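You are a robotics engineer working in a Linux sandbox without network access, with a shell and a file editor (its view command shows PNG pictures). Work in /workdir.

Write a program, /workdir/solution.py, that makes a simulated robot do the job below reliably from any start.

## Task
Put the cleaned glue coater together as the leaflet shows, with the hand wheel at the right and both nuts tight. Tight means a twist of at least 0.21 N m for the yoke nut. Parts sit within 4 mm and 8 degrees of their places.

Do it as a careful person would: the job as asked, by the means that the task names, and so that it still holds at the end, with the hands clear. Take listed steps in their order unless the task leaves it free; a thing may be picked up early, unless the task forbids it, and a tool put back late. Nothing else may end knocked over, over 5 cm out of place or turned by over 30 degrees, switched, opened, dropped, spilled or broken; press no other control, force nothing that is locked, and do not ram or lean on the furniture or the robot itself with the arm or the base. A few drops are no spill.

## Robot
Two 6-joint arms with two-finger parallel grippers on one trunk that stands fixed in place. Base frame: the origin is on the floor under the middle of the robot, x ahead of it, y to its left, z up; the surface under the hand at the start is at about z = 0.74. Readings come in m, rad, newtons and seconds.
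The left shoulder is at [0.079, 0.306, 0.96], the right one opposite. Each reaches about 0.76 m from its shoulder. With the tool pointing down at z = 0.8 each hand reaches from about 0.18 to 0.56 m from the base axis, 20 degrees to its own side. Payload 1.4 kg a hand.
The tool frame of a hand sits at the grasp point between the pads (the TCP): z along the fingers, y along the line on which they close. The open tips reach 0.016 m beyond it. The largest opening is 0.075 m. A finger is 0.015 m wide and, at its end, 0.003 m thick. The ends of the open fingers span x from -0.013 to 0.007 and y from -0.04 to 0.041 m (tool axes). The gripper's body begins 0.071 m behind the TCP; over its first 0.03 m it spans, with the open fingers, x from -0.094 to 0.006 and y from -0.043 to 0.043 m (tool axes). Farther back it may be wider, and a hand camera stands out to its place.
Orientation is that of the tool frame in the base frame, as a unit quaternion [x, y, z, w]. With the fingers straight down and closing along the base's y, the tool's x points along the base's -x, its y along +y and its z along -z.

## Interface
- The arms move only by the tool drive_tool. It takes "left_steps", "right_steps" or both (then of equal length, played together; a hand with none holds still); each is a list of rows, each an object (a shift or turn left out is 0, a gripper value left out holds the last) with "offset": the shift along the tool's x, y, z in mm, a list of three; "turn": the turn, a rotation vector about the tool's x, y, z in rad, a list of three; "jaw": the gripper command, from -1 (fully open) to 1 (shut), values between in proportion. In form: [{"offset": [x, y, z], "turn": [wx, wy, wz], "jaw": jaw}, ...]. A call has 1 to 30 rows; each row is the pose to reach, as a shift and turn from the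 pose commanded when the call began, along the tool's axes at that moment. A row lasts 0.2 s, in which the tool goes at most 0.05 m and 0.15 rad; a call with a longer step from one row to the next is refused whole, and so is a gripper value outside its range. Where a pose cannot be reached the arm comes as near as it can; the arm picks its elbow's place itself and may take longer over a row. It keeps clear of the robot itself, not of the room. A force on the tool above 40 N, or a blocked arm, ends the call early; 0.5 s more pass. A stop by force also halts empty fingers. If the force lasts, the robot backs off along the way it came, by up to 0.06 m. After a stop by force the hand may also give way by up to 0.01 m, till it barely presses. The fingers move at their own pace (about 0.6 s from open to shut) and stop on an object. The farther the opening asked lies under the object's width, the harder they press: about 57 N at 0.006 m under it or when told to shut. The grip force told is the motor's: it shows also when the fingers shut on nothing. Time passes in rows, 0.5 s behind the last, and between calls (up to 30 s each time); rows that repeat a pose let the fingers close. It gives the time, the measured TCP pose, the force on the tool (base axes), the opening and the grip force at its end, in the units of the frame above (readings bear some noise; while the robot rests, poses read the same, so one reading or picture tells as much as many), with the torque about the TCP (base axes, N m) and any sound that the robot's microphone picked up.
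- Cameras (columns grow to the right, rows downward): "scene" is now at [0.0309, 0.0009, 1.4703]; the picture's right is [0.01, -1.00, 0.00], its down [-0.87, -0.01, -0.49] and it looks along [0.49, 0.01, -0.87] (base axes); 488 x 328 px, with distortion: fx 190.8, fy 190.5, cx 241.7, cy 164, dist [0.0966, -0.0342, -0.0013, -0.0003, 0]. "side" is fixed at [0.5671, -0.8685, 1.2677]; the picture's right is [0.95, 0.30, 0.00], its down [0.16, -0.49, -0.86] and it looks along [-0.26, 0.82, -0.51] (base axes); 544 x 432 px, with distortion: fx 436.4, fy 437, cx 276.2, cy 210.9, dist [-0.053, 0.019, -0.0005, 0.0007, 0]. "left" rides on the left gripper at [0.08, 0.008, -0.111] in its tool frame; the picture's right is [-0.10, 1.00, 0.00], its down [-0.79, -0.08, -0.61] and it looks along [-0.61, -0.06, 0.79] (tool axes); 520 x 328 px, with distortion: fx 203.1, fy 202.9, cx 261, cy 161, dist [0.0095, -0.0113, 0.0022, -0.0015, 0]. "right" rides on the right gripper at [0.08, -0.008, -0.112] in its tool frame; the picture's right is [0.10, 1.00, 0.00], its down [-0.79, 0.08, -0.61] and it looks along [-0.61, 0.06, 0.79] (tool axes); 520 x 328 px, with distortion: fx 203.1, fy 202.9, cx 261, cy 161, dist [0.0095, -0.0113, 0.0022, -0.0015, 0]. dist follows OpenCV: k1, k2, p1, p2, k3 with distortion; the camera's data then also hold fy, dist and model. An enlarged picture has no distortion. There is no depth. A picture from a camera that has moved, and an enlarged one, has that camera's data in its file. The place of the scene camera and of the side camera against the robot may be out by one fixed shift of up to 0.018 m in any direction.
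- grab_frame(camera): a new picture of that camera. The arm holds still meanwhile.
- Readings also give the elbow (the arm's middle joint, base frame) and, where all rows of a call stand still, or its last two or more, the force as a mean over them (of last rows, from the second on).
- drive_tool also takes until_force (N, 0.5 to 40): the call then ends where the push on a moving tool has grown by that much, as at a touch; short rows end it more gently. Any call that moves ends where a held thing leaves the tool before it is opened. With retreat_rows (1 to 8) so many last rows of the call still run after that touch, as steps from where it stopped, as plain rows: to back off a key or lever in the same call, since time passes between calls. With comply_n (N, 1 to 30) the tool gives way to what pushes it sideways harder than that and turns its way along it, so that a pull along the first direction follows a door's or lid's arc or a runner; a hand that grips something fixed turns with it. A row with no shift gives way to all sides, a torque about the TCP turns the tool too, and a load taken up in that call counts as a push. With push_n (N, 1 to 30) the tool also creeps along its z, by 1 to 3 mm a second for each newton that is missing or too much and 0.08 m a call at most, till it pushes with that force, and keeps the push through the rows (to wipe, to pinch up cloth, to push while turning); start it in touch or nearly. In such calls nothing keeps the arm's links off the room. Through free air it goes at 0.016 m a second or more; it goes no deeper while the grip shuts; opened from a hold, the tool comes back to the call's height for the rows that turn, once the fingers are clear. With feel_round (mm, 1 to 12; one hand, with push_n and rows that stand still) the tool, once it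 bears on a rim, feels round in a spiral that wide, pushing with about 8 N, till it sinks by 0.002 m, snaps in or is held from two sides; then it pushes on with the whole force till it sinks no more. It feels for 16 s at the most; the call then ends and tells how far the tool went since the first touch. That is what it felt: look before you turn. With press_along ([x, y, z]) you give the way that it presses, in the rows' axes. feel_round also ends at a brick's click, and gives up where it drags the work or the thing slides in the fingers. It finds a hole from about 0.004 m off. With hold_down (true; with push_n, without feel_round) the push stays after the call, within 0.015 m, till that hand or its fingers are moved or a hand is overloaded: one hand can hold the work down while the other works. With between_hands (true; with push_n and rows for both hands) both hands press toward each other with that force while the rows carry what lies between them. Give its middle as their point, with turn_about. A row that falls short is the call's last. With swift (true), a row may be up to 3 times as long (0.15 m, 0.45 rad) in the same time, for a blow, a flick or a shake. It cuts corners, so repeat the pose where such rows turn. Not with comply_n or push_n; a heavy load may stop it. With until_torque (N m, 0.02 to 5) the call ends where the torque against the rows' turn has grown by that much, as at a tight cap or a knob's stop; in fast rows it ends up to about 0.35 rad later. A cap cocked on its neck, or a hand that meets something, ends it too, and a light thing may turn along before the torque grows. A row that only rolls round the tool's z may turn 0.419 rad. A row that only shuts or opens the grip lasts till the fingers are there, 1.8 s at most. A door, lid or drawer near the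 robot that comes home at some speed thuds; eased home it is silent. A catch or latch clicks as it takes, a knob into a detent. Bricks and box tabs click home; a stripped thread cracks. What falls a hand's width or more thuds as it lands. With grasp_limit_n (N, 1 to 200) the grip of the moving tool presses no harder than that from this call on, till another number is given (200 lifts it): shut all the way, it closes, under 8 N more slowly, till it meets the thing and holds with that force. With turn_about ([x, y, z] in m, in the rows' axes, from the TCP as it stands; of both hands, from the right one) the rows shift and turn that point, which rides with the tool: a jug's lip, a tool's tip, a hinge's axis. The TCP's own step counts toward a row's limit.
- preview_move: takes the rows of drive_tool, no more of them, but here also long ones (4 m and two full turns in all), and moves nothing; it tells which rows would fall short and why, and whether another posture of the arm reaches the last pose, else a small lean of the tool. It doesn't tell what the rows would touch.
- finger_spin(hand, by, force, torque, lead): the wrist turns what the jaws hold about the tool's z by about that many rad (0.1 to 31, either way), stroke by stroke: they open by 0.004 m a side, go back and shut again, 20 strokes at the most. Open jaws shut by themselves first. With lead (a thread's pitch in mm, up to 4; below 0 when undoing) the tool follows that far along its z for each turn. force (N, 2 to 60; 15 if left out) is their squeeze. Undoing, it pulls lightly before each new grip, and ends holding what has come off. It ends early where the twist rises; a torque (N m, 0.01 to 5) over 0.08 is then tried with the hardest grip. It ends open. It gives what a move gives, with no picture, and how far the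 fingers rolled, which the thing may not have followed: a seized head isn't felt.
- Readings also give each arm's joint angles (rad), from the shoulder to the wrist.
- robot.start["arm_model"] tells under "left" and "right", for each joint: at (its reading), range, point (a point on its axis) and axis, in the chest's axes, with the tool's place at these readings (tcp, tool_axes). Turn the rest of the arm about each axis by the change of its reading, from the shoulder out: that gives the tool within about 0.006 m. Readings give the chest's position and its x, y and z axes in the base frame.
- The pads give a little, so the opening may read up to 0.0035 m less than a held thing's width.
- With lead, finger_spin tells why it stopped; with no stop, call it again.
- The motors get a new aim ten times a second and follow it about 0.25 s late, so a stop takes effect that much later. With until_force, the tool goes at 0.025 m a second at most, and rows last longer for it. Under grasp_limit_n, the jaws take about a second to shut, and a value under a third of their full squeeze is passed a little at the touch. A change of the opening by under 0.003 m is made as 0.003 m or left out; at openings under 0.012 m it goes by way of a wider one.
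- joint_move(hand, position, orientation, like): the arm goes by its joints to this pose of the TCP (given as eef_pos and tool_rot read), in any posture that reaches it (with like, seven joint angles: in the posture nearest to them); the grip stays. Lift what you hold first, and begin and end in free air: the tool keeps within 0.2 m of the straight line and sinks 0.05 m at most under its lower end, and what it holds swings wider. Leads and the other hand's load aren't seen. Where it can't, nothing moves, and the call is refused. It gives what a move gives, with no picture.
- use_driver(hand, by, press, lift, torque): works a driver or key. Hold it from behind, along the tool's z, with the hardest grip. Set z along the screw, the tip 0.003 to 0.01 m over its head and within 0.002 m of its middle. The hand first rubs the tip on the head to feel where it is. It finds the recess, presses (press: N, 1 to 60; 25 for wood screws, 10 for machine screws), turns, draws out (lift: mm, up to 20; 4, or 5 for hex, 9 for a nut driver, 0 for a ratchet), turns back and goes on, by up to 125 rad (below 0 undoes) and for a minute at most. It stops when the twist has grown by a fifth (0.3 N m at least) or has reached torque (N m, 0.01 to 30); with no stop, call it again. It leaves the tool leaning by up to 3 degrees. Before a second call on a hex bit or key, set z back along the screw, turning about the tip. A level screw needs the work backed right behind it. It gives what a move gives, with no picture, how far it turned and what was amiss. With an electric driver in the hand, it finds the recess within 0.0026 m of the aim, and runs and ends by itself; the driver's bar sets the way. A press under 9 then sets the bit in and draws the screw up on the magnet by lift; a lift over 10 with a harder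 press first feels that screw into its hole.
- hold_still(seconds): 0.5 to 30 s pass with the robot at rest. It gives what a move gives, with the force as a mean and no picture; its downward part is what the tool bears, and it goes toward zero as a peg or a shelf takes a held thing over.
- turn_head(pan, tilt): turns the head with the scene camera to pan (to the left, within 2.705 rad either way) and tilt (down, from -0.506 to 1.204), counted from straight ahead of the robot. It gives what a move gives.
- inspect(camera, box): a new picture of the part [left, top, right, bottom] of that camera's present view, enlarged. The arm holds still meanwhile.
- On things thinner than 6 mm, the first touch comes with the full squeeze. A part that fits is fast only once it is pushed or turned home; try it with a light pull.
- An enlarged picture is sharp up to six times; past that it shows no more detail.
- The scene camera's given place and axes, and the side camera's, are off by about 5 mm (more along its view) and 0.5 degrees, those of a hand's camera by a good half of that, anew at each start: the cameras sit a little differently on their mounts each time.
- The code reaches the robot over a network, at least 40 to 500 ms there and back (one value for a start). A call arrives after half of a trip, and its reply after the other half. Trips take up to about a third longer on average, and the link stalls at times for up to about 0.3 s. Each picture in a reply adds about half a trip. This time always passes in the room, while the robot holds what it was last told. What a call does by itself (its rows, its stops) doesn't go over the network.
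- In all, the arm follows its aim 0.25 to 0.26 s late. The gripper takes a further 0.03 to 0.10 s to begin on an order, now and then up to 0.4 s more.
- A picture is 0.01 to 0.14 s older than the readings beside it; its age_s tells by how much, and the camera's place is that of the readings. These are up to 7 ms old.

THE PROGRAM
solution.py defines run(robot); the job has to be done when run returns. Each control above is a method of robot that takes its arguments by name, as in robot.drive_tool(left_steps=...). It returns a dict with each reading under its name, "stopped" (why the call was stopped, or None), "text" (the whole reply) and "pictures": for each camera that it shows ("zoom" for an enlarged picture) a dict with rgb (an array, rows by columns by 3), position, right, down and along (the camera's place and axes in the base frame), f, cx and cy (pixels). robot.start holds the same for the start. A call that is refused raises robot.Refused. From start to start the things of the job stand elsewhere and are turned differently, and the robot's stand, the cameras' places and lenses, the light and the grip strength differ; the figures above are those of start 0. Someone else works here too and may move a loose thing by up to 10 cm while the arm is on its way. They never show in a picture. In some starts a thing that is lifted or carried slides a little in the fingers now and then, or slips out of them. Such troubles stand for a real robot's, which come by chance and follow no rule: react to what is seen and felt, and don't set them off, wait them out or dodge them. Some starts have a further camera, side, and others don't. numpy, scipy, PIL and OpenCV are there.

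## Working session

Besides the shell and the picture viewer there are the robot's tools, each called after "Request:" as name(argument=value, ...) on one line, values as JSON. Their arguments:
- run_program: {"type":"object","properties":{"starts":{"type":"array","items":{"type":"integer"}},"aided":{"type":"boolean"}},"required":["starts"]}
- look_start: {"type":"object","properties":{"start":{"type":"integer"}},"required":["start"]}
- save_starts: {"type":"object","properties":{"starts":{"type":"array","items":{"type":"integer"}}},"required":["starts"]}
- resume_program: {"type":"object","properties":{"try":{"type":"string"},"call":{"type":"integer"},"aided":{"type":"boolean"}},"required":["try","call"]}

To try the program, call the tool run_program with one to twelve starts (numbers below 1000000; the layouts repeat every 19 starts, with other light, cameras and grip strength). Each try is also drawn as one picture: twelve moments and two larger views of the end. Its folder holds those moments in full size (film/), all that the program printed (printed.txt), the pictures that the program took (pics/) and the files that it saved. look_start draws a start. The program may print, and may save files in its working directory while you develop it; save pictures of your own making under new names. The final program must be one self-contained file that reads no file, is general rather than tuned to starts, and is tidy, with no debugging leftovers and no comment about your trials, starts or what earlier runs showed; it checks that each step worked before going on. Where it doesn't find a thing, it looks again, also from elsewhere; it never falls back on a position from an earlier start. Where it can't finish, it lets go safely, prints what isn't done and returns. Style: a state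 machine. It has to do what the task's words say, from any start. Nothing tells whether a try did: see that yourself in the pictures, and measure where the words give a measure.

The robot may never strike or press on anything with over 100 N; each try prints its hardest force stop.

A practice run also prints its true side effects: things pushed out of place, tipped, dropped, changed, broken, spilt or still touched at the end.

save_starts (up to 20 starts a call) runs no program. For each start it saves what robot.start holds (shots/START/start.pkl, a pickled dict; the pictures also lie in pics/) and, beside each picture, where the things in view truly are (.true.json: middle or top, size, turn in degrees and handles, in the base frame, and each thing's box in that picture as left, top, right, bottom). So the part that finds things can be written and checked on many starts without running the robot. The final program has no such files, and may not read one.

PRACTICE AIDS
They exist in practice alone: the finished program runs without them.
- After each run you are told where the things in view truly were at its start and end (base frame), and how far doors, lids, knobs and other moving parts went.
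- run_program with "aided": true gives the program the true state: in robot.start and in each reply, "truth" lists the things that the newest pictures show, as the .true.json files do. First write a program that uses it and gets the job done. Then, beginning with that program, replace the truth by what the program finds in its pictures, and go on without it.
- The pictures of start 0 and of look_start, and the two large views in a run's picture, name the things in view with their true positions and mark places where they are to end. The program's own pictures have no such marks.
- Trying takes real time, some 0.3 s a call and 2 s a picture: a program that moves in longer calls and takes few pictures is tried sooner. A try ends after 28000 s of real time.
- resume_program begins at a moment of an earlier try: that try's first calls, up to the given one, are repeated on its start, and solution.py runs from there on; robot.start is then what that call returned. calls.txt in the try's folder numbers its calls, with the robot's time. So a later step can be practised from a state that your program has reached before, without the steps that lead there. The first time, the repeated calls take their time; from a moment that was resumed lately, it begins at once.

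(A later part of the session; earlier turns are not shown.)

```bash
cd /workdir; cat notes.sh; grep -n -E "STATE|PLAN|FETCH|RAKE|TROUBLE|set down|TRUE" runs/033_start58/notes.txt | tail -60
```

```text
#!/bin/bash
# notes.sh RUN FROM TO [pattern]
awk -v a=${2:-0} -v b=${3:-99999} '($1+0>=a && $1+0<=b) || $1+0==0' runs/$1/notes.txt | grep -v "calibrate\|stops so far\|STATE\|  pull\|settled\|  gap" | grep -E "${4:-.}" | sed 's/  */ /g; s/\[ /[/g' | cut -c1-170
423:648 STATE TAKE
428:658 STATE FIT
450:697 STATE CHECK
454:704    TRUE yoke nut [ 78.  23. 147.] -119.0 0
455:704 STATE CHOOSE
456:704 STATE SCREW
515:832 STATE CHOOSE
516:832 STATE INSPECT
518:838 STATE CHOOSE
519:838 STATE RAKE
520:838 RAKE [-59.23   -9.581   0.   ] 60.0 [ 0.16   1.399  0.878 -0.228  1.357 -1.708]
525:848    TRUE yoke nut [0.763, -0.189, 0.754] 90
526:848    TRUE yoke nut [0.437, 0.005, 0.879] 0
527:848 STATE INSPECT
529:852 STATE CHOOSE
530:852 STATE RAKE
531:852 RAKE [-59.247  -9.479   0.   ] 57.5 [ 0.081  1.305  0.948 -0.166  1.518  1.173]
536:862    TRUE yoke nut [0.748, -0.192, 0.748] 180
537:862    TRUE yoke nut [0.437, 0.005, 0.879] 0
538:862 STATE INSPECT
540:866 STATE CHOOSE
541:866 STATE RAKE
542:866 RAKE [-59.225  -9.61    0.   ] 55.0 [ 0.085  1.304  0.947 -0.121  1.521  1.172]
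547:875    TRUE yoke nut [0.688, -0.197, 0.748] 180
548:875    TRUE yoke nut [0.437, 0.005, 0.879] 0
549:875 STATE INSPECT
551:879 STATE CHOOSE
552:879 FETCH right [ 0.32  -0.12   0.758]
553:879 STATE TAKE
558:885 STATE SET_DOWN
560:889 set down [-4.7 -1.2 -1.2  0.3  0.9 -0. ]
561:892 STATE CHOOSE
562:892 STATE INSPECT
564:896 STATE CHOOSE
565:896 FETCH right [ 0.32  -0.12   0.757]
566:896 STATE TAKE
571:905 STATE SET_DOWN
573:908 set down [ 0.1 -0.9  1.4 -0.3 -0.2  0.3]
574:911 STATE CHOOSE
575:911 STATE INSPECT
577:916 STATE CHOOSE
578:916 FETCH right [ 0.32  -0.12   0.758]
579:916 STATE TAKE
584:923 STATE SET_DOWN
586:926 set down [ 1.2 -0.8  2.1 -0.2 -0.3  0. ]
587:929 STATE CHOOSE
588:929 STATE INSPECT
590:933 STATE CHOOSE
591:933 FETCH right [ 0.32  -0.12   0.758]
592:933 STATE TAKE
594:936 STATE CHOOSE
595:936 TROUBLE no way is found to bring the nut to its place
596:936 STATE RECOVER
597:938 STATE CHOOSE
598:938 STATE SEARCH
600:954 STATE CHOOSE
601:954 TROUBLE no way is found to bring the nut to its place
602:954 STATE RECOVER
603:954 STATE CHOOSE
604:954 STATE FINISH
```

```bash
cd /workdir && grep -n -E "PLAN|FETCH|RAKE|TROUBLE|set down|found|recogn|loose" runs/033_start67/notes.txt | tail -60
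```

```text
16:18 found yoke 1.26 [0.65  0.388 0.761]
17:18 found feed table 1.12 [0.414 0.265 0.773]
18:18 found trough 1.02 [0.383 0.426 0.761]
19:18 found rubber roller 1.0 [0.576 0.395 0.777]
21:18 found steel roller 1.01 [0.496 0.393 0.776]
37:18 found sleeve 1.23 [ 0.602 -0.325  0.759]
38:18 found nut 1.07 [ 0.593 -0.205  0.757]
39:18 found sleeve 1.04 [ 0.544 -0.393  0.757]
40:18 found nut 1.02 [ 0.675 -0.225  0.757]
41:18 found upper bearing 1.0 [ 0.401 -0.289  0.761]
42:18 found lower bearing 0.94 [ 0.472 -0.165  0.757]
43:18 found lower bearing 0.92 [ 0.555 -0.081  0.757]
44:18 found upper bearing 0.92 [ 0.509 -0.297  0.761]
45:18 found middle bearing 0.86 [ 0.359 -0.198  0.77 ]
54:18 found middle bearing 0.68 [ 0.532 -0.19   0.77 ]
96:93 PLAN trough 1 left 55.6 -2.31 1.28 0.21
118:128 PLAN lower bearing 1 right 20.0 -3.17 10.39 10.18
141:167 PLAN lower bearing 1 right 20.0 -4.87 35.19 35.18
165:206 PLAN steel roller 1 left 40.0 -3.11 10.05 14.31
193:251 PLAN middle bearing 1 right 20.0 -2.1 9.74 10.18
217:292 PLAN middle bearing 1 right 20.0 -4.01 40.02 40.18
244:332 PLAN rubber roller 1 left 40.0 -1.63 11.29 11.38
271:374 PLAN upper bearing 1 right 20.0 -3.59 10.18 10.18
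295:414 PLAN upper bearing 1 right 20.0 -4.87 35.38 35.18
319:451 PLAN sleeve 1 right 16.0 -3.48 20.07 20.18
321:455 recognise sleeve 0.02 0.57 [32.  53.8  0.3  0.1  0.2  0.5]
323:455 TROUBLE the sleeve is not where it was
329:470 found sleeve 1.18 [ 0.583 -0.234  0.759]
331:470 PLAN sleeve 1 right 16.0 -3.47 19.99 20.18
355:509 PLAN sleeve 2 right 16.0 -7.69 43.93 45.0
360:516 recognise sleeve 0.9 424.69 [-0.2 -0.   0.2  0.5 -0.6  0. ]
362:516 FETCH right [ 0.38  -0.16   0.757]
370:526 set down [-0.  -0.5 -0.9 -0.3  0.2  0.2]
373:533 recognise sleeve 0.86 457.27 [-0.   2.9 -0.2  1.1  1.1  5.5]
375:533 FETCH right [ 0.38  -0.16   0.757]
383:546 set down [-1.1 -0.9 -0.4 -0.   0.5  0.2]
386:554 recognise sleeve 0.86 470.63 [ 2.2  3.   0.2 -0.3 -0.9  0.1]
388:554 FETCH right [ 0.38  -0.16   0.757]
396:563 set down [-1.4 -0.1 -1.4 -0.   0.3  0.1]
399:572 recognise sleeve 0.83 453.67 [0.8 3.6 0.1 0.6 0.2 0.9]
401:572 FETCH right [ 0.38  -0.16   0.757]
409:581 set down [-1.9 -0.9 -1.5 -0.   0.1  0. ]
412:588 recognise sleeve 0.86 450.42 [ 1.2  4.3 -0.3  0.9 -4.5  0.2]
414:588 FETCH right [ 0.38  -0.16   0.757]
422:601 set down [ 0.3  0.5 -1.2  0.2 -0.1 -0.1]
425:610 recognise sleeve 0.85 468.04 [ 0.9  3.   0.3 -0.7  0.4 -0.5]
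427:610 FETCH right [ 0.38  -0.16   0.757]
435:619 set down [-0.5  0.1 -1.2 -0.   0.1  0.2]
438:626 recognise sleeve 0.92 427.38 [ 1.6  5.4 -1.1  0.7  0.1 -0.3]
440:626 FETCH right [ 0.38  -0.16   0.757]
448:636 set down [-1.2 -0.2 -1.1 -0.   0.2  0. ]
```

```bash
cd /workdir && cat src/e_plan.py
```

```text
# ---------------------------------------------------------------- choosing grips

STAND_OFF = 55 * MM
LIFT = 30 * MM
LEG_COST = 1.6
STROKE_OPENING = 46 * MM
STROKE_STEP = 7.5 * DEG


def ease(slack):
    """Worth of a posture with so much slack in its tightest joint."""
    return np.where(slack > 0.04, -4 * np.maximum(0.28 - slack, 0), -np.inf)


def roominess(apart, above):
    """Worth of so much room to other things and to the ground."""
    worth = -np.maximum(9 * MM - apart, 0) / (6 * MM) - np.maximum(4.5 * MM - above, 0) / (4 * MM)
    worth -= np.maximum(2 * MM - apart, 0) / (1 * MM)
    return np.where((apart > 0.6 * MM) & (above > 2.4 * MM), worth, -np.inf)


def outlook(tools):
    """Worth of the hand camera's view, which should come from above."""
    down = tools[:, 2, :3] @ unit((0.08, 0, -0.111))
    return -1.8 * np.maximum(0.72 - down, 0)


class Station:
    """A pose of a part, and what each grip of each arm is worth there.

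    scores (arm, look-alike pose, grip) start from the reach alone and fall as
    they are checked against the things around.
    """

    def __init__(self, bench, linkages, kind, T, cloud, grips=None):
        self.bench, self.linkages, self.kind, self.T, self.cloud = bench, linkages, kind, T, cloud
        self.grips = grips or kind.grips
        self.lift = LIFT
        if kind is not FRAME and bench.in_frame(T):
            self.lift = max(bench.frame.place[2] + (STUD_TOP + 12) * MM - kind.lowest(T), LIFT)
        self.poses = T @ kind.alike
        self.scores = np.full((len(linkages), len(kind.alike), len(self.grips.G)), -np.inf, np.float32)
        self.checked = np.zeros(self.scores.shape, bool)
        alike, grip = np.nonzero(self._off_the_ground())
        tools = self.poses[alike] @ self.grips.G[grip]
        for arm, linkage in enumerate(linkages):
            slack, live = np.full(len(tools), np.inf), np.arange(len(tools))
            for move in self.moves():
                slack[live] = np.minimum(slack[live], linkage.slack(linkage.joints(move(tools[live]))))
                live = live[slack[live] > 0]
            self.scores[arm, alike, grip] = ease(slack) + outlook(tools)

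    def moves(self):
        return (lambda T: T, lambda T: backed(T, STAND_OFF), lambda T: shifted(T, self.lift * EZ))

    def _off_the_ground(self):
        up = np.einsum("sj,njk->snk", self.poses[:, 2], self.grips.G)
        fingers = (up[..., :3] @ (FINGER_CORNERS * (1, 0, 1)).T
                   - np.abs(up[..., 1:2]) * (FINGER_CORNERS[:, 1] + self.grips.opening[:, None] / 2))
        lowest = up[..., 3] + np.minimum(fingers.min(2), (up[..., :3] @ PALM_CORNERS.T).min(2))
        return lowest > self.bench.ground(self.T[None, :3, 3], -40 * MM)[0] + 2 * MM

    def best(self):
        return self.scores.max(1)

    def tool(self, arm, grip):
        alike = self.scores[arm, :, grip].argmax()
        return self.poses[alike] @ self.grips.G[grip]

    def check(self, arm, grips):
        """Checks each grip's best look-alike pose; tells whether the first was checked before."""
        alike = self.scores[arm][:, grips].argmax(0)
        fresh = ~self.checked[arm, alike, grips] & np.isfinite(self.scores[arm, alike, grips])
        alike, chosen = alike[fresh], grips[fresh]
        if len(chosen):
            self.scores[arm, alike, chosen] += self.room(arm, self.poses[alike] @ self.grips.G[chosen], chosen)
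            self.checked[arm, alike, chosen] = True
        return not fresh[0]

    def _along(self, arm, ways, gaps):
        """Worth of the least room over several poses of each candidate."""
        worth = np.zeros(len(gaps))
        for tools in ways:
            live = np.isfinite(worth)
            if live.any():
                room = self.bench.clearance(self.linkages[arm], tools[live], gaps[live], self.cloud)
                worth[live] = np.minimum(worth[live], roominess(*room))
        return worth

    def room(self, arm, tools, grips):
        ways = [tools, backed(tools, 20 * MM), backed(tools, STAND_OFF)]
        ways += [shifted(tools, h * EZ) for h in np.arange(self.lift, 10 * MM, -25 * MM)]
        return self._along(arm, ways, self.grips.opening[grips])


class SeatStation(Station):
    """A seat in the frame; the part may be let go some way above it."""

    def __init__(self, bench, linkages, seat, cloud):
        self.seat = seat
        self.drop = {}
        super().__init__(bench, linkages, seat.kind, bench.frame.T @ seat.at, cloud)

    def moves(self):
        seat = self.seat
        return (lambda T: shifted(T, seat.clear * EZ), lambda T: shifted(T, seat.drops[-1] * EZ),
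                lambda T: backed(shifted(T, seat.drops[-1] * EZ), STAND_OFF))

    def _off_the_ground(self):
        return np.ones(self.scores.shape[1:], bool)

    def room(self, arm, tools, grips):
        seat, width = self.seat, self.grips.width[grips]
        heights = np.arange(seat.drops[-1], seat.clear + 10 * MM, 15 * MM)
        way_down = self._along(arm, [shifted(tools, h * EZ) for h in heights], width)
        worth = np.full((len(seat.drops), len(tools)), -np.inf)
        live = np.isfinite(way_down)
        for k, drop in reversed(list(enumerate(seat.drops))):
            low = shifted(tools[live], drop * EZ)
            room = self._along(arm, [backed(low, b) for b in (0, 20 * MM, STAND_OFF)], width[live] + seat.spare)
            room[self.linkages[arm].slack(self.linkages[arm].joints(low)) < 0.04] = -np.inf
            worth[k, live] = np.minimum(room, way_down[live]) - 0.5 * (k / len(seat.drops)) ** 2
            worth[k] -= 1.2 * bool(drop and seat.outward)
            live &= np.isfinite(worth[k])
        for tool, k in zip(tools, worth.argmax(0)):
            self.drop[tool.round(5).tobytes()] = seat.drops[k]
        return worth.max(0)

    def drop_for(self, tool):
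        return self.drop[tool.round(5).tobytes()]


class Leg:
    """One carry: an arm takes a part at one station and leaves it at the next."""

    def __init__(self, arm, grip, start, goal):
        self.arm, self.grip, self.start, self.goal = arm, grip, start, goal
        self.take, self.leave = start.tool(arm, grip), goal.tool(arm, grip)
        self.width, self.opening = start.grips.width[grip], start.grips.opening[grip]

    def shun(self, bench):
        """Makes this grip, and those like it, worth less from now on."""
        kind, grips = self.start.kind, self.start.grips
        alike = np.einsum("nij,ij->n", grips.G[:, :3, :3], grips.G[self.grip, :3, :3]) > 1 + 2 * np.cos(22 * DEG)
        handicap = bench.handicaps.setdefault(kind, np.zeros((len(HANDS), len(grips.G)), np.float32))
        handicap[self.arm, alike & (grips.width == self.width)] += 0.7


def chain(start, goals, rests, count, floor=-np.inf):
    """The best way from start to one of the goals in so many legs, and its worth."""
    worth = start.grips.worth.astype(np.float32)
    layers = [[start]] + [rests] * (count - 1) + [goals]
    tables = {id(layer): np.array([s.best().ravel() for s in layer]) for layer in layers}
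    each = np.tile(worth, len(start.linkages)) - np.ravel(start.bench.handicaps.get(start.kind, 0))
    for _ in range(400):
        values, holds = [np.zeros(1, np.float32)], []
        for before, after in zip(layers, layers[1:]):
            live = np.isfinite(values[-1])
            holds.append((values[-1][live, None] + tables[id(before)][live]).max(0, initial=-np.inf) + each)
            values.append((holds[-1] + tables[id(after)]).max(1) - LEG_COST)
        at, total = int(values[-1].argmax()), float(values[-1].max())
        if not total > floor:
            break
        legs, sound = [], True
        for k in reversed(range(count)):
            options = holds[k] + tables[id(layers[k + 1])][at]
            choice = int(options.argmax())
            arm, grip = divmod(choice, len(worth))
            came = int((values[k] + tables[id(layers[k])][:, choice]).argmax())
            rivals = options.reshape(-1, len(worth))[arm]
            batch = np.argsort(-rivals, kind="stable")[:min(60, np.isfinite(rivals).sum())]
            ends = ((layers[k], came), (layers[k + 1], at))
            legs.insert(0, Leg(arm, grip, *(layer[i] for layer, i in ends)))
            for layer, i in ends:
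                sound &= layer[i].check(arm, batch)
                tables[id(layer)][i] = layer[i].best().ravel()
            at = came
        if sound:
            return legs, total
    return None, -np.inf


def free_spots(bench, thing, others, count=9):
    """Level places, clear of the other points, where a part can be set down and gripped anew."""
    x, y = np.meshgrid(np.arange(0.22, 0.58, 0.02), np.arange(-0.5, 0.64, 0.02))
    spots = np.c_[x.ravel(), y.ravel(), 0 * x.ravel()]
    size = min(thing.kind.shape.radius, 0.035)
    height = bench.ground(spots, size + 10 * MM)
    level = height == bench.ground(spots, -size - 10 * MM)
    spots[:, 2] = height
    room = cKDTree(others[::4, :2]).query(spots[:, :2])[0] - size
    merit = np.where(level & (room > 0.025) & (bench.inside(spots) > 0.04), np.minimum(room, 0.08), -np.inf)
    merit -= 0.15 * np.hypot(spots[:, 0] - 0.36, spots[:, 1] - bench.frame.place[1])
    chosen = []
    while len(chosen) < count and np.isfinite(merit.max()):
        chosen.append(spots[merit.argmax()])
        merit[np.linalg.norm(spots - chosen[-1], axis=1) < 0.09] = -np.inf
    return chosen


def rest_poses(bench, thing, reserved=()):
    """Poses in which a part can lie at the free spots."""
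    others = np.vstack([bench.cloud([thing]), np.reshape(reserved, (-1, 3))])
    kind, cloud, spots = thing.kind, cKDTree(others[::3]), free_spots(bench, thing, others)
    poses = []
    for T, spot in itertools.product(kind.stances[::2], spots):
        T = shifted(T, spot - kind.lowest(T) * EZ)
        points = apply(T, kind.cloud[::8])
        if (np.all(bench.ground(points, 6 * MM) <= spot[2]) and bench.inside(points).min() > -0.02
                and cloud.query(points)[0].min() > 15 * MM):
            poses.append(T)
    return poses


def plan(bench, linkages, thing, seats):
    """The legs that bring a part into one of the seats, or None."""
    cloud = bench.cloud([thing])
    start = Station(bench, linkages, thing.kind, thing.T, cloud)
    goals = [SeatStation(bench, linkages, seat, cloud) for seat in seats]
    legs, worth = chain(start, goals, [], 1)
    rests = None
    for count in (2, 3):
        if worth < -count * LEG_COST - 1.0:
            if rests is None:
                rests = [Station(bench, linkages, thing.kind, T, cloud) for T in rest_poses(bench, thing)]
            if rests:
                other, other_worth = chain(start, goals, rests, count, worth)
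                if other:
                    legs, worth = other, other_worth
    return legs, worth


def obstacles(bench, linkages, thing, seats):
    """The loose parts without which there would be a way to bring a part to a seat, and the room that it needs."""
    others = [t for t in bench.loose() if t is not thing]
    bare = copy.copy(bench)
    bare.things = [t for t in bench.things if t not in others]
    needed = [np.zeros((0, 3))]
    for leg in plan(bare, linkages, thing, seats)[0] or ():
        tools = np.array([backed(T, by) for T in (leg.take, leg.leave) for by in (0, STAND_OFF)])
        needed += [gripper_corners(tools, leg.opening).reshape(-1, 3), apply(leg.goal.T, thing.kind.cloud)]
    needed = np.vstack(needed)
    tree = cKDTree(needed)
    gaps = [tree.query(t.cloud)[0].min() for t in others]
    return [others[k] for k in np.argsort(gaps) if gaps[k] < 0.05], needed[needed[:, 2] < TABLE_Z + 0.08]


def plan_aside(bench, linkages, thing, reserved):
    """The leg that takes a part to a free spot, or None."""
    cloud = bench.cloud([thing])
    rests = [Station(bench, linkages, thing.kind, T, cloud) for T in rest_poses(bench, thing, reserved)]
    return chain(Station(bench, linkages, thing.kind, thing.T, cloud), rests, [], 1)[0] if rests else None


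def plan_fetch(bench, linkages, thing):
    """The leg that takes a small part, gripped from any side as if it were an upright drum, to a free spot; or None."""
    points = thing.cloud
    middle = (points.min(0) + points.max(0)) / 2
    radius, half = np.linalg.norm((points - middle)[:, :2], axis=1).max() / MM, np.ptp(points[:, 2]) / 2 / MM
    drum = Thing(Kind(thing.kind.name, Shape([lathe(((-half, radius), (half, radius)))]), turns(EZ, 36),
                      [Hold(EY, 2 * radius - 1, [(0, 0, z * half) for z in (0, 0.4)], (4, 8, 12), spare=6)]),
                 pose(middle))
    cloud = bench.cloud([thing])
    rests = [Station(bench, linkages, drum.kind, pose(spot + half * MM * EZ), cloud)
             for spot in free_spots(bench, thing, cloud)]
    for rest in rests:
        rest.scores -= 8 * max(rest.T[0, 3] - 0.42, 0)
    legs = chain(Station(bench, linkages, drum.kind, drum.T, cloud), rests, [], 1)[0] if rests else None
    if legs:
        legs[0].start.T, legs[0].goal.T = thing.T, legs[0].leave @ inv(legs[0].take) @ thing.T
    return legs


def plan_release(bench, linkage, thing, grip, opening, origin):
    """A pose in which a part can be let go as it is held, and that of the tool there; or None.

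    That is where it came from or at a free spot, and else a little above them.
    """
    held = types.SimpleNamespace(G=inv(grip)[None], opening=np.array([opening]))
    cloud, best, merit = bench.cloud([thing]), None, -np.inf
    places = rest_poses(bench, thing) + [origin] * (not bench.in_frame(origin))
    for height in np.array([0, 5, 10, 18]) * MM:
        for T in places:
            rest = Station(bench, [linkage], thing.kind, shifted(T, height * EZ), cloud, held)
            rest.scores += 2 * (T[2, 2] > 0.99)
            while rest.best().max() > merit and not rest.check(0, np.array([0])):
                pass
            if rest.best().max() > merit:
                best, merit = (rest.T, rest.tool(0, 0)), rest.best().max()
        if best:
            break
    return best


def plan_rake(bench, linkages, thing):
    """The arm, the tool pose with a fingertip on a part's top, and the shift that drags it nearer; or None.

    The farther behind its middle the tip rests, the less the part tends to tip over.
    """
    cloud, points = bench.cloud([thing]), thing.cloud
    tree, top = cKDTree(cloud[::3]), points[points[:, 2] > points[:, 2].max() - 2.5 * MM]
    arm = int(np.argmin([norm(thing.place - linkage.shoulder) for linkage in linkages]))
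    linkage, drag, gain = linkages[arm], None, 6 * MM
    inward = unit((linkage.shoulder - thing.place) * (1, 1, 0))
    for angle in np.array([0, -20, 20, -40, 40, -55, 55]) * DEG:
        for length in np.arange(8, 61, 4) * MM:
            moved = points[::6] + length * rot(EZ * angle) @ inward
            if (bench.ground(moved, 3 * MM).max() > points[:, 2].min() + 5 * MM
                    or tree.query(moved)[0].min() < min(8 * MM, tree.query(points[::6])[0].min() - MM)):
                break
            if length * np.cos(angle) ** 3 > gain:
                drag, gain = length * rot(EZ * angle) @ inward, length * np.cos(angle) ** 3
    if drag is None:
        return None
    tools = np.array([turn(EZ, np.arctan2(-inward[1], -inward[0]) + yaw) @ turn(EY, np.pi - tilt) @ turn(EZ, roll)
                      for yaw in np.arange(-30, 31, 15) * DEG for tilt in np.arange(20, 71, 2.5) * DEG
                      for roll in np.arange(-100, 101, 10) * DEG])
    corners = gripper_corners(tools, 0.0)
    tips = corners[np.arange(len(tools)), corners[..., 2].argmin(1)]
    tools = shifted(tools, top.mean(0) - tips)[np.linalg.norm(tips, axis=1) < 25 * MM]
    for share in (0.85, 0.6, 0.3, 0, -0.4):
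        touches = shifted(tools, share * ((top - top.mean(0)) @ unit(drag)).min() * unit(drag))
        worth = np.zeros(len(tools))
        for shift in (0 * drag, drag, 20 * MM * EZ):
            moved = shifted(touches, shift)
            apart, above = bench.clearance(linkage, moved, 0.0, cloud)
            worth += roominess(apart, above - 3 * MM) + ease(linkage.slack(linkage.joints(moved)) + 0.04)
        if np.isfinite(worth).any():
            return arm, touches[worth.argmax()], drag
    return None


def swept(T, goal):
    """Points of the frame's base on its way to another place."""
    base = FRAME.cloud[FRAME.cloud[:, 2] < 6 * MM][::3]
    return np.vstack([apply(blend(T, goal, share), base) for share in np.linspace(0, 1, 9)])


def berth(bench):
    """The best place in both arms' reach to which the frame can slide without meeting a mat."""
    T = bench.frame.T
    corners = box(*np.c_[FRAME.shape.low, FRAME.shape.high].ravel())[::2]
    edge = np.linspace(corners[[0, 1, 3, 2]], corners[[1, 3, 2, 0]], 12).reshape(-1, 3)
    near = [cKDTree(t.cloud[::6, :2]) for t in bench.things[1:] if abs(t.place[1] - T[1, 3]) < 0.3]
    best, merit = T, -np.inf
    for shift in itertools.product(np.arange(0, -0.26, -0.01), np.arange(-0.1, 0.11, 0.01), [0]):
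        goal = shifted(T, shift)
        way = apply(T, edge) + np.linspace(0.15, 1, 7)[:, None, None] * shift
        room = sum(np.all(bench.ground(way, swell) == TABLE_Z) for swell in (4 * MM, 12 * MM, 20 * MM))
        worth = 0.012 * room - abs(goal[0, 3] - 0.39) - 0.25 * abs(goal[1, 3] - 0.03) - 0.1 * abs(shift[1])
        posts = apply(goal, np.outer(SIDES, POST_X * MM * EX))
        if room and bench.inside(way[-1]).min() > -0.02 and bench.inside(posts).min() > 0.032 and worth > merit:
            worth -= 0.025 * sum(tree.query(way[..., :2])[0].min() < 21 * MM for tree in near)
            if worth > merit:
                best, merit = goal, worth
    return best


def plan_pull(bench, linkages, goal):
    """The leg that slides the frame to a place, or None."""
    ends = [Station(bench, linkages, FRAME, T, bench.cloud([bench.frame])) for T in (bench.frame.T, goal)]
    way = unit(goal[:3, 3] - bench.frame.place)
    lever = (FRAME.grips.G[:, :3, 3] - (0, -18 * MM, 0)) @ goal[:3, :3].T
    ends[0].scores += 10 * lever @ way - 20 * np.abs(lever @ np.cross(EZ, way))
    legs = chain(ends[0], ends[1:], [], 1)[0]
    return legs and legs[0]


def plan_strokes(bench, linkages, seat):
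    """The best strokes on a nut: each an arm and a row of tool poses that turns clockwise about the stud."""
    cloud, angles = bench.cloud([seat.thing]), np.arange(2 * np.pi, -2 * np.pi, -STROKE_STEP)
    spins, strokes = bench.frame.T @ seat.at @ hinge(3 * MM * EZ, 2, angles), []
    for tilt, (arm, linkage) in itertools.product(np.arange(-20, 51, 10) * DEG, enumerate(linkages)):
        tools = spins @ turn(EY, np.pi - tilt) @ pose((1.5 * MM, 0, -10 * MM - 2 * MM * abs(np.sin(tilt))))
        q = linkage.joints(tools)
        good = np.minimum(linkage.slack(q), linkage.slack(linkage.joints(backed(tools, 40 * MM)))) > 0.06
        if good.any():
            good[good] = bench.clearance(linkage, tools[good], STROKE_OPENING, cloud)[0] > 1.5 * MM
        good[1:] &= np.abs(np.diff(q, axis=0)).max(1) < 0.3
        first, last = max(np.flatnonzero(np.diff(np.r_[0, good, 0])).reshape(-1, 2), key=np.diff, default=(0, 0))
        count = min(last - first, 21)
        start = (first + last - count) // 2
        if count > 3:
            strokes.append(((count - 3) * np.cos(tilt) ** 4, arm, tools[start:start + count]))
    return [stroke[1:] for stroke in sorted(strokes, key=lambda s: -s[0])[:3]]
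```

```bash
cd /workdir && cat src/b_parts.py
```

```text
# ---------------------------------------------------------------- the gripper

TIP = 16 * MM
WIDEST = 75 * MM
FINGER_LEVELS = ((16, -6, 5.5, 0.2, 2.9), (-9.4, -24.8, 5.5, 0.3, 7.2), (-34, -47.2, 6, 2, 16.6),
                 (-52, -74, 7, 2, 25), (-56, -95, 7, 2, 26), (-71, -95, 7, 0, 27))
FINGER = [slab(FINGER_LEVELS[k:k + 2]) for k in range(5)]
PALM = [box(-85, 0, -43, 43, -71, -61), box(-96, 8, -45, 45, -90, -71),
        box(-96, -70, -19, 19, -116, -90), box(-20, 80, -14, 14, -132, -116),
        lathe(((-195, 32), (-90, 32)), (-44, 0), 12),
        np.array([(87 + x, y, -122 + z) for x, z in ring(20, 4) for y in (-23, 23)])]
FINGER_ENDS = {s: Shape([p * (1, s, 1) for p in FINGER[:2]], spacing=1) for s in (-1, 1)}
FINGER_SCREENS = {s: Shape([p * (1, s, 1) for p in FINGER], spacing=50) for s in (-1, 1)}
PALM_SCREEN = Shape(PALM[:2], spacing=50)


class Field:
    """How far each point round a solid lies from it, looked up in a grid."""

    FAR = 25 * MM

    def __init__(self, pieces, cell):
        self.cell = cell
        corners = np.vstack(pieces) * MM
        self.low = corners.min(0) - self.FAR
        size = np.ceil((corners.max(0) + self.FAR - self.low) / cell).astype(int)
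        self.grid = np.full(size, self.FAR, np.float32)
        for piece in pieces:
            solid = Shape([piece], spacing=50)
            first = ((solid.low - self.FAR - self.low) / cell).astype(int)
            last = np.minimum(((solid.high + self.FAR - self.low) / cell).astype(int), size)
            x, y, z = np.ix_(*(self.low[k] + (np.arange(first[k], last[k]) + 0.5) * cell for k in range(3)))
            part = self.grid[tuple(map(slice, first, last))]
            beyond = np.maximum(np.maximum(abs(x - np.clip(x, solid.low[0], solid.high[0])),
                                           abs(y - np.clip(y, solid.low[1], solid.high[1]))),
                                abs(z - np.clip(z, solid.low[2], solid.high[2])))
            beyond[beyond == 0] = -1
            for a, b, c, d in solid.planes:
                np.maximum(beyond, a * x + b * y + c * z + d, out=beyond)
            np.minimum(part, beyond, out=part)
        self.grid[[0, -1]] = self.grid[:, [0, -1]] = self.grid[:, :, [0, -1]] = self.FAR

    def __call__(self, x, y, z):
        index = [np.clip(((v - low) / self.cell).astype(np.int32), 0, n - 1)
                 for v, low, n in zip((x, y, z), self.low, self.grid.shape)]
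        return self.grid[index[0], index[1], index[2]]


FINGER_FIELD, PALM_FIELD = Field(FINGER, 1 * MM), Field(PALM, 2 * MM)
FINGER_CORNERS, PALM_CORNERS = np.vstack(FINGER) * MM, np.vstack(PALM) * MM


def gripper_clearance(tools, gaps, points):
    """For each tool pose and opening, how far the gripper stays from the points."""
    gaps = np.broadcast_to(gaps, len(tools))
    least = np.full(len(tools), Field.FAR)
    chunk = max(1, 400000 // max(len(points), 1))
    for k in range(0, len(tools) if len(points) else 0, chunk):
        back = inv(tools[k:k + chunk]).astype(np.float32)
        x, y, z = np.moveaxis(back[:, :3, :3] @ points.T.astype(np.float32) + back[:, :3, 3:], 1, 0)
        finger = FINGER_FIELD(x, np.abs(y) - gaps[k:k + chunk, None].astype(np.float32) / 2, z)
        least[k:k + chunk] = np.minimum(finger, PALM_FIELD(x, y, z)).min(1)
    return least


def gripper_corners(tools, gaps):
    """The corners of the gripper for each tool pose and opening."""
    half = np.broadcast_to(gaps, len(tools))[:, None, None] / 2 * EY
    fingers = FINGER_CORNERS + half
    local = np.concatenate([fingers, fingers * (1, -1, 1), PALM_CORNERS + 0 * half], 1)
    return local @ np.swapaxes(tools[:, :3, :3], 1, 2) + tools[:, None, :3, 3]


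def gripper_screens(tool, gap, swell=1.2 * MM):
    """The gripper as something that hides things from a camera."""
    fingers = [(FINGER_SCREENS[s], tool @ pose(s * gap / 2 * EY), swell) for s in (-1, 1)]
    return fingers + [(PALM_SCREEN, tool, swell)]


# ---------------------------------------------------------------- the parts
# Each part has the frame's axes when it is in place: x along the rollers
# toward the hand wheel, y toward the back, z up.

SIDES = (-1, 1)
POST_X, STUD_Y, POST_TOP, STUD_TOP, SOCKET_Y, SOCKET_TOP = 78, 22, 124, 149.8, -54, 28.3


def frame_shape():
    rounded, sharp = [box(-100, 100, -80.3, 44.2, 2.9, 14.5)], []
    for s in SIDES:
        rounded.append(box(72 * s, 84 * s, -32, 32, 14.5, 28.2))
        for t in SIDES:
            rounded.append(box(72 * s, 84 * s, 12.2 * t, 32 * t, 28.2, POST_TOP))
            radius, top = (3.85, STUD_TOP) if s == t else (3.55, 136)
            sharp.append(lathe(((POST_TOP, radius), (top - 2, radius), (top, 2.5)),
                               (POST_X * s, STUD_Y * t), 20))
        sharp += [box(-30, 30, 30 * s, 31.5 * s, 14.5, 18.7), box(60.5 * s, 61.8 * s, -14.5, 14.5, 14.5, 18.7),
                  box(20.3 * s, 24.5 * s, SOCKET_Y - 16.6, SOCKET_Y + 16.6, 14.5, SOCKET_TOP),
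                  box(-20.3, 20.3, SOCKET_Y + 12.4 * s, SOCKET_Y + 16.6 * s, 14.5, SOCKET_TOP)]
    return Shape(rounded + sharp, spacing=2, rounding=[1.8] * len(rounded) + [0] * len(sharp))


def grooved(solid_z, groove_z, radius=5.4):
    """A bearing's body between two levels, with a half-round groove at the second."""
    a = np.linspace(-np.pi / 2, np.pi / 2, 7)
    y, z = radius * np.sin(a), groove_z + np.sign(solid_z - groove_z) * radius * np.cos(a)
    return [box(-10, 10, radius * s, 11.7 * s, solid_z, groove_z) for s in SIDES] + [
        np.array([(x, y[k], level) for x in (-10, 10) for k in (i, i + 1) for level in (solid_z, z[k])])
        for i in range(6)]


def flanges(z0, z1):
    return [box(6.65 * s, 10 * s, 11.7 * t, 16 * t, z0, z1) for s in SIDES for t in SIDES]


def roller(right_end):
    return ([shaft(-51.5, 51.5, 20, 48), shaft(-93.5, -66.7, 5, 20), shaft(66.7, right_end, 5, 20)]
            + [shaft(51.5 * s, 66.7 * s, 7.45, 20) for s in SIDES])


def trough_shape():
    def outline(inset, z):
        bend = (55.2, 24.5) + ring(3.3 - inset, 8)[:3]
        flat = np.vstack([bend, bend[::-1] * (-1, 1), -bend, bend[::-1] * (1, -1)])
        return np.c_[flat, np.full(len(flat), z)]

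    loops = [outline(inset, z) for inset in (0, 1.25) for z in (-9.6, 11)]
    walls = [np.vstack([loop[[k - 1, k]] for loop in loops]) for k in range(12)]
    return Shape([np.vstack([outline(0, -10.6), loops[0]])] + walls, spacing=2)


def yoke_shape():
    holes = [(rim(4.4, 4 * u, (POST_X * s, STUD_Y * t)), u * EZ) for s in SIDES for t in SIDES for u in SIDES]
    ends = [box(64.7 * s, 91 * s, -34, 34, -4, 4) for s in SIDES]
    return Shape([box(-64.7, 64.7, -14.2, 14.2, -4, 4)] + ends, holes)


def turns(axis, count):
    return [turn(axis, 2 * np.pi * k / count) for k in range(count)]


def with_flip(alike, axis):
    return alike + [S @ turn(axis, np.pi) for S in alike]


class Hold:
    """Two opposite faces that the fingers can close on (mm).

    anchors lie midway between the faces; depths say how far along the fingers
    an anchor may lie; cants are the angles by which the fingers may be askew
    about the part's x.
    """

    def __init__(self, axis, width, anchors, depths, worth=0.0, area=110, cants=(0,), spare=9):
        self.axis, self.width, self.anchors = axis, width * MM, np.array(anchors, float) * MM
        self.depths, self.worth, self.area = np.array(depths) * MM, worth, area * MM ** 2
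        self.cants, self.spare = np.array(cants) * DEG, spare * MM


class Kind:
    """A sort of part: its shape, its symmetry, how it may be held and how it may lie.

    colour gives its tones against those of a mat, and how far they may differ; raised
    is how high its stands hold it (mm).
    """

    def __init__(self, name, shape, alike, holds, downs=(), mass=0.03, colour=None, raised=0):
        self.name, self.shape, self.alike, self.holds = name, shape, np.array(alike), holds
        self.mass, self.colour, self.raised = mass, colour, raised * MM
        self.axis = unit(rotvec(self.alike[1])).round() if len(alike) > 30 else None
        self.rests = [pose(R=swing(down, -EZ)) for down in [-EZ, *downs]]
        self.stances = []
        for T in (spin @ rest for rest in self.rests for spin in turns(EZ, 36)):
            if all(angle_between(self.nearest(T, other), other) > 6 * DEG for other in self.stances):
                self.stances.append(T)
        self.cloud = shape.skin(4 * MM)
        self._grips = None

    @property
    def grips(self):
        if self._grips is None:
            self._grips = Grips(self)
        return self._grips

    def lowest(self, T):
        return float(apply(T, self.shape.corners)[:, 2].min())

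    def nearest(self, T, other):
        """Of the poses that look like T, the one turned most like the other."""
        return max(T @ self.alike, key=lambda A: np.sum(A[:3, :3] * other[:3, :3]))

    def twins(self, T):
        """The poses, turned over from T, that fill about the same room and yet differ."""
        poses = [T]
        for axis in np.eye(3):
            flipped = T @ about(self.cloud.mean(0), rot(np.pi * axis))
            if all(angle_between(self.nearest(flipped, other), other) > 1 for other in poses):
                poses.append(flipped)
        return poses[1:]


def along_x(reach, step, y=0, z=0):
    return [(x, y, z) for x in range(-reach, reach + 1, step)]


def bearing_holds(levels, height, middle=0):
    depths = (4, 9, 12, 15, 18)
    return [Hold(EX, 20, [(0, y, z) for z in levels for y in (-6, 0, 6)], depths, area=150),
            Hold(EY, 32, [(8.3 * s, 0, z) for z in levels for s in SIDES], (6, 9, 12, 14), -0.8, 80),
            Hold(EZ, height, [(0, 11 * s, middle) for s in SIDES], (4, 9, 13), -0.4, 100)]


FRAME = Kind("frame", frame_shape(), [np.eye(4)],
             [Hold(EX, 49, [(0, SOCKET_Y, 22.3)], (10, 12, 14), area=150),
              Hold(EX, 12, [(POST_X * s, 23 * t, 40) for s in SIDES for t in SIDES], (4, 9), area=200)], mass=0)
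TROUGH = Kind("trough", trough_shape(), turns(EZ, 2),
              [Hold(EY, 55.6, along_x(45, 9, z=4), (7, 11), area=160),
               Hold(EY, 1.5, along_x(30, 15, 27.2, 5), (9, 12), -0.4, 140),
               Hold(EX, 1.5, [(57.9, 0, 5)], (9, 12), -0.6, 140)], [EZ], 0.1, (-0.27, -0.12, -0.15, 0.35, 0.09, 0.12))
LOWER = Kind("lower bearing", Shape(grooved(-8, 8) + flanges(-8, 8), spacing=1), turns(EZ, 2),
             bearing_holds([0], 16), [EZ, EX, EY], 0.06, (-0.2, 0.26, 0.52, 0.55, 0.17, 0.26))
MIDDLE = Kind("middle bearing", Shape(grooved(0, 21) + grooved(0, -21) + flanges(-21, 21), spacing=1),
              with_flip(turns(EZ, 2), EX), bearing_holds([0, 12], 42), [EX, EY],
              colour=(0.3, -0.1, -0.09, 0.4, 0.07, 0.09))
UPPER = Kind("upper bearing", Shape(grooved(3.4, -12.5) + flanges(-12.5, 3.4)
                                    + [lathe(((3.4, 3.5), (10.4, 3.5), (12.5, 2.55)), sides=20)], spacing=1),
             turns(EZ, 2), bearing_holds([-4.5], 16, -4.5), [EX, EY, (0, 0.58, 0.81), (0.81, 0, 0.58)],
             colour=(-0.6, -0.15, -0.2, 0.42, 0.08, 0.1))
SLEEVE = Kind("sleeve", Shape([lathe(((-10, 8), (10, 8)))], [(rim(3.9, 10 * s), s * EZ) for s in SIDES], 1),
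              with_flip(turns(EZ, 36), EX),
              [Hold(EY, 16, [(0, 0, z) for z in (-4, 0, 4)], (2, 6, 9, 12), area=90, spare=7),
               Hold(EZ, 20, [(0, 0, 0)], (6, 10), -0.6, 80)], [EX], 0.01, (-0.35, -0.72, -0.88, 0.5, 0.22, 0.24))
NUT = Kind("nut", Shape([lathe(((-2.1, 15), (8, 15)), sides=12), lathe(((-8, 8.3), (-2.1, 8.3)), sides=24)],
                        [(rim(4.2, 8 * s), s * EZ) for s in SIDES], 1), turns(EZ, 36),
           [Hold(EY, 29.4, [(0, 0, 3)], (4, 7, 10, 12), area=50)], [EZ, (0.966, 0.259, 0), (0.67, 0, -0.74)], 0.06,
           (0.15, 0.09, 0.55, 0.6, 0.17, 0.38))
STEEL = Kind("steel roller", Shape(roller(106) + [shaft(106, 115.6, 23.5, 48)], spacing=2), turns(EX, 36),
             [Hold(EY, 40, along_x(40, 10), (10,), area=80, spare=10)], mass=0.5,
             colour=(-0.2, -0.13, -0.17, 0.35, 0.08, 0.1), raised=4.4)
RUBBER = Kind("rubber roller", Shape(roller(93.5), spacing=2), with_flip(turns(EX, 36), EZ),
              [Hold(EY, 40, along_x(40, 10), (4, 9), spare=10)], mass=0.25,
              colour=(-0.4, 0.85, 0.3, 0.4, 0.3, 0.2), raised=8)
YOKE = Kind("yoke", yoke_shape(), with_flip(turns(EZ, 2), EX),
            [Hold(EY, 28.4, along_x(40, 20), (8, 11, 14, 15.2), area=100, cants=(-24, -16, -8, 0, 8, 16, 24)),
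             Hold(EX, 26.3, [(77.85, 25, 0)], (8, 11, 14), -0.8, 90)], mass=0.15,
            colour=(0, 0.15, 0.92, 0.4, 0.1, 0.2), raised=8)
FEED = Kind("feed table", Shape([box(-50, 50, -22, 22, 21.1, 24.5), box(-19.8, 19.8, -11.8, 11.8, -24.5, 21.1)],
                                spacing=2), turns(EZ, 2),
            [Hold(EY, 44, along_x(30, 15, z=22.8), (3, 7, 10), -0.2, 50, (-16, -8, 0, 8, 16)),
             Hold(EX, 39.6, [(0, 0, z) for z in (-12, -3, 6, 13)], (6, 11), area=150),
             Hold(EY, 23.6, [(8, 0, z) for z in (-12, -3, 6)], (6, 11), area=150),
             Hold(EZ, 3.4, [(38, -14, 22.8), (38, 14, 22.8), (38, 0, 22.8)], (6,), -0.8, 150)],
            [EZ, (0.835, 0, -0.55), (0, 0.976, -0.218)], 0.1, (0.15, -0.14, -0.17, 0.35, 0.08, 0.11))
LARGE_PARTS, SMALL_PARTS = (RUBBER, YOKE, STEEL, TROUGH, FEED), (SLEEVE, MIDDLE, UPPER, NUT, LOWER)
FORKS = Shape([box(73 * s, 83 * s, -14, 14, -28, 6) for s in SIDES], spacing=4)
STANDS = {STEEL: FORKS, RUBBER: FORKS, YOKE: Shape([box(-60, 60, -8, 8, -12, -4)], spacing=4)}


class Grips:
    """All ways to hold a kind of part: tool poses in the part's axes, and their worth."""

    def __init__(self, kind):
        found = [self._on(kind, hold) for hold in kind.holds]
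        G, width, spare, worth = (np.concatenate(column) for column in zip(*found))
        probe = np.sin(np.arange(16.0)).reshape(4, 4) * (1, 1, 1, 30)
        marks = np.einsum("sij,njk,ik->sn", kind.alike, G, probe).min(0)
        keep = np.unique(marks.round(6), return_index=True)[1]
        keep = keep[gripper_clearance(G[keep], width[keep] + 8 * MM, kind.cloud) > 2.4 * MM]
        self.G, self.width, self.worth = G[keep], width[keep], worth[keep]
        self.opening = np.minimum(self.width + 2 * spare[keep], WIDEST)

    @staticmethod
    def _on(kind, hold):
        u, v = np.roll(hold.axis, 1), np.roll(hold.axis, 2)
        steps = np.arange(-26, 26.1, 1.3) * MM
        a = np.arange(72)[:, None] * 5 * DEG
        rows = []
        for anchor, sign, cant in itertools.product(hold.anchors, SIDES, hold.cants):
            face = anchor + (steps[:, None, None] * u + steps[:, None] * v).reshape(-1, 3)
            for side in SIDES:
                face = face[kind.shape.clearance(face + side * (hold.width / 2 - 0.6 * MM) * hold.axis) <= 0]
            z = np.cos(a) * u + np.sin(a) * v
            y = np.tile(sign * hold.axis, (len(z), 1))
            axes = np.stack([np.cross(y, z), y, z], 2)
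            sunk = hold.width / 2 * abs(np.tan(cant))
            for depth in hold.depths:
                local = (face - anchor) @ axes + (-1.5 * MM, 0, depth)
                behind = TIP - local[..., 2]
                pad = ((behind > 0.5 * MM) & (behind < 28 * MM) & (local[..., 0] < 5.5 * MM)
                       & (local[..., 0] > -6 * MM - 0.73 * behind))
                count = pad.sum(1)
                middle = (pad @ face) / np.maximum(count, 1)[:, None]
                lever = np.linalg.norm(np.cross(middle, hold.axis), axis=1)
                cover = np.minimum(count * (1.3 * MM) ** 2 / hold.area, 1)
                worth = (hold.worth - 2 * (1 - cover) - lever * (10 + 60 * kind.mass)
                         - (0.3 + 1.5 * abs(cant)) * (cant != 0))
                G = np.tile(np.eye(4), (len(z), 1, 1))
                G[:, :3, :3] = rot(cant * EX) @ axes
                G[:, :3, 3] = anchor - G[:, :3, :3] @ (-1.5 * MM, 0, depth - sunk)
                good = (cover > 0.45) & ((cant == 0) | (np.abs(z[:, 0]) < 0.8))
                rows.append((G[good], worth[good]))
        G, worth = (np.concatenate(column) for column in zip(*rows))
        return G, np.full(len(G), hold.width), np.full(len(G), hold.spare), worth
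```

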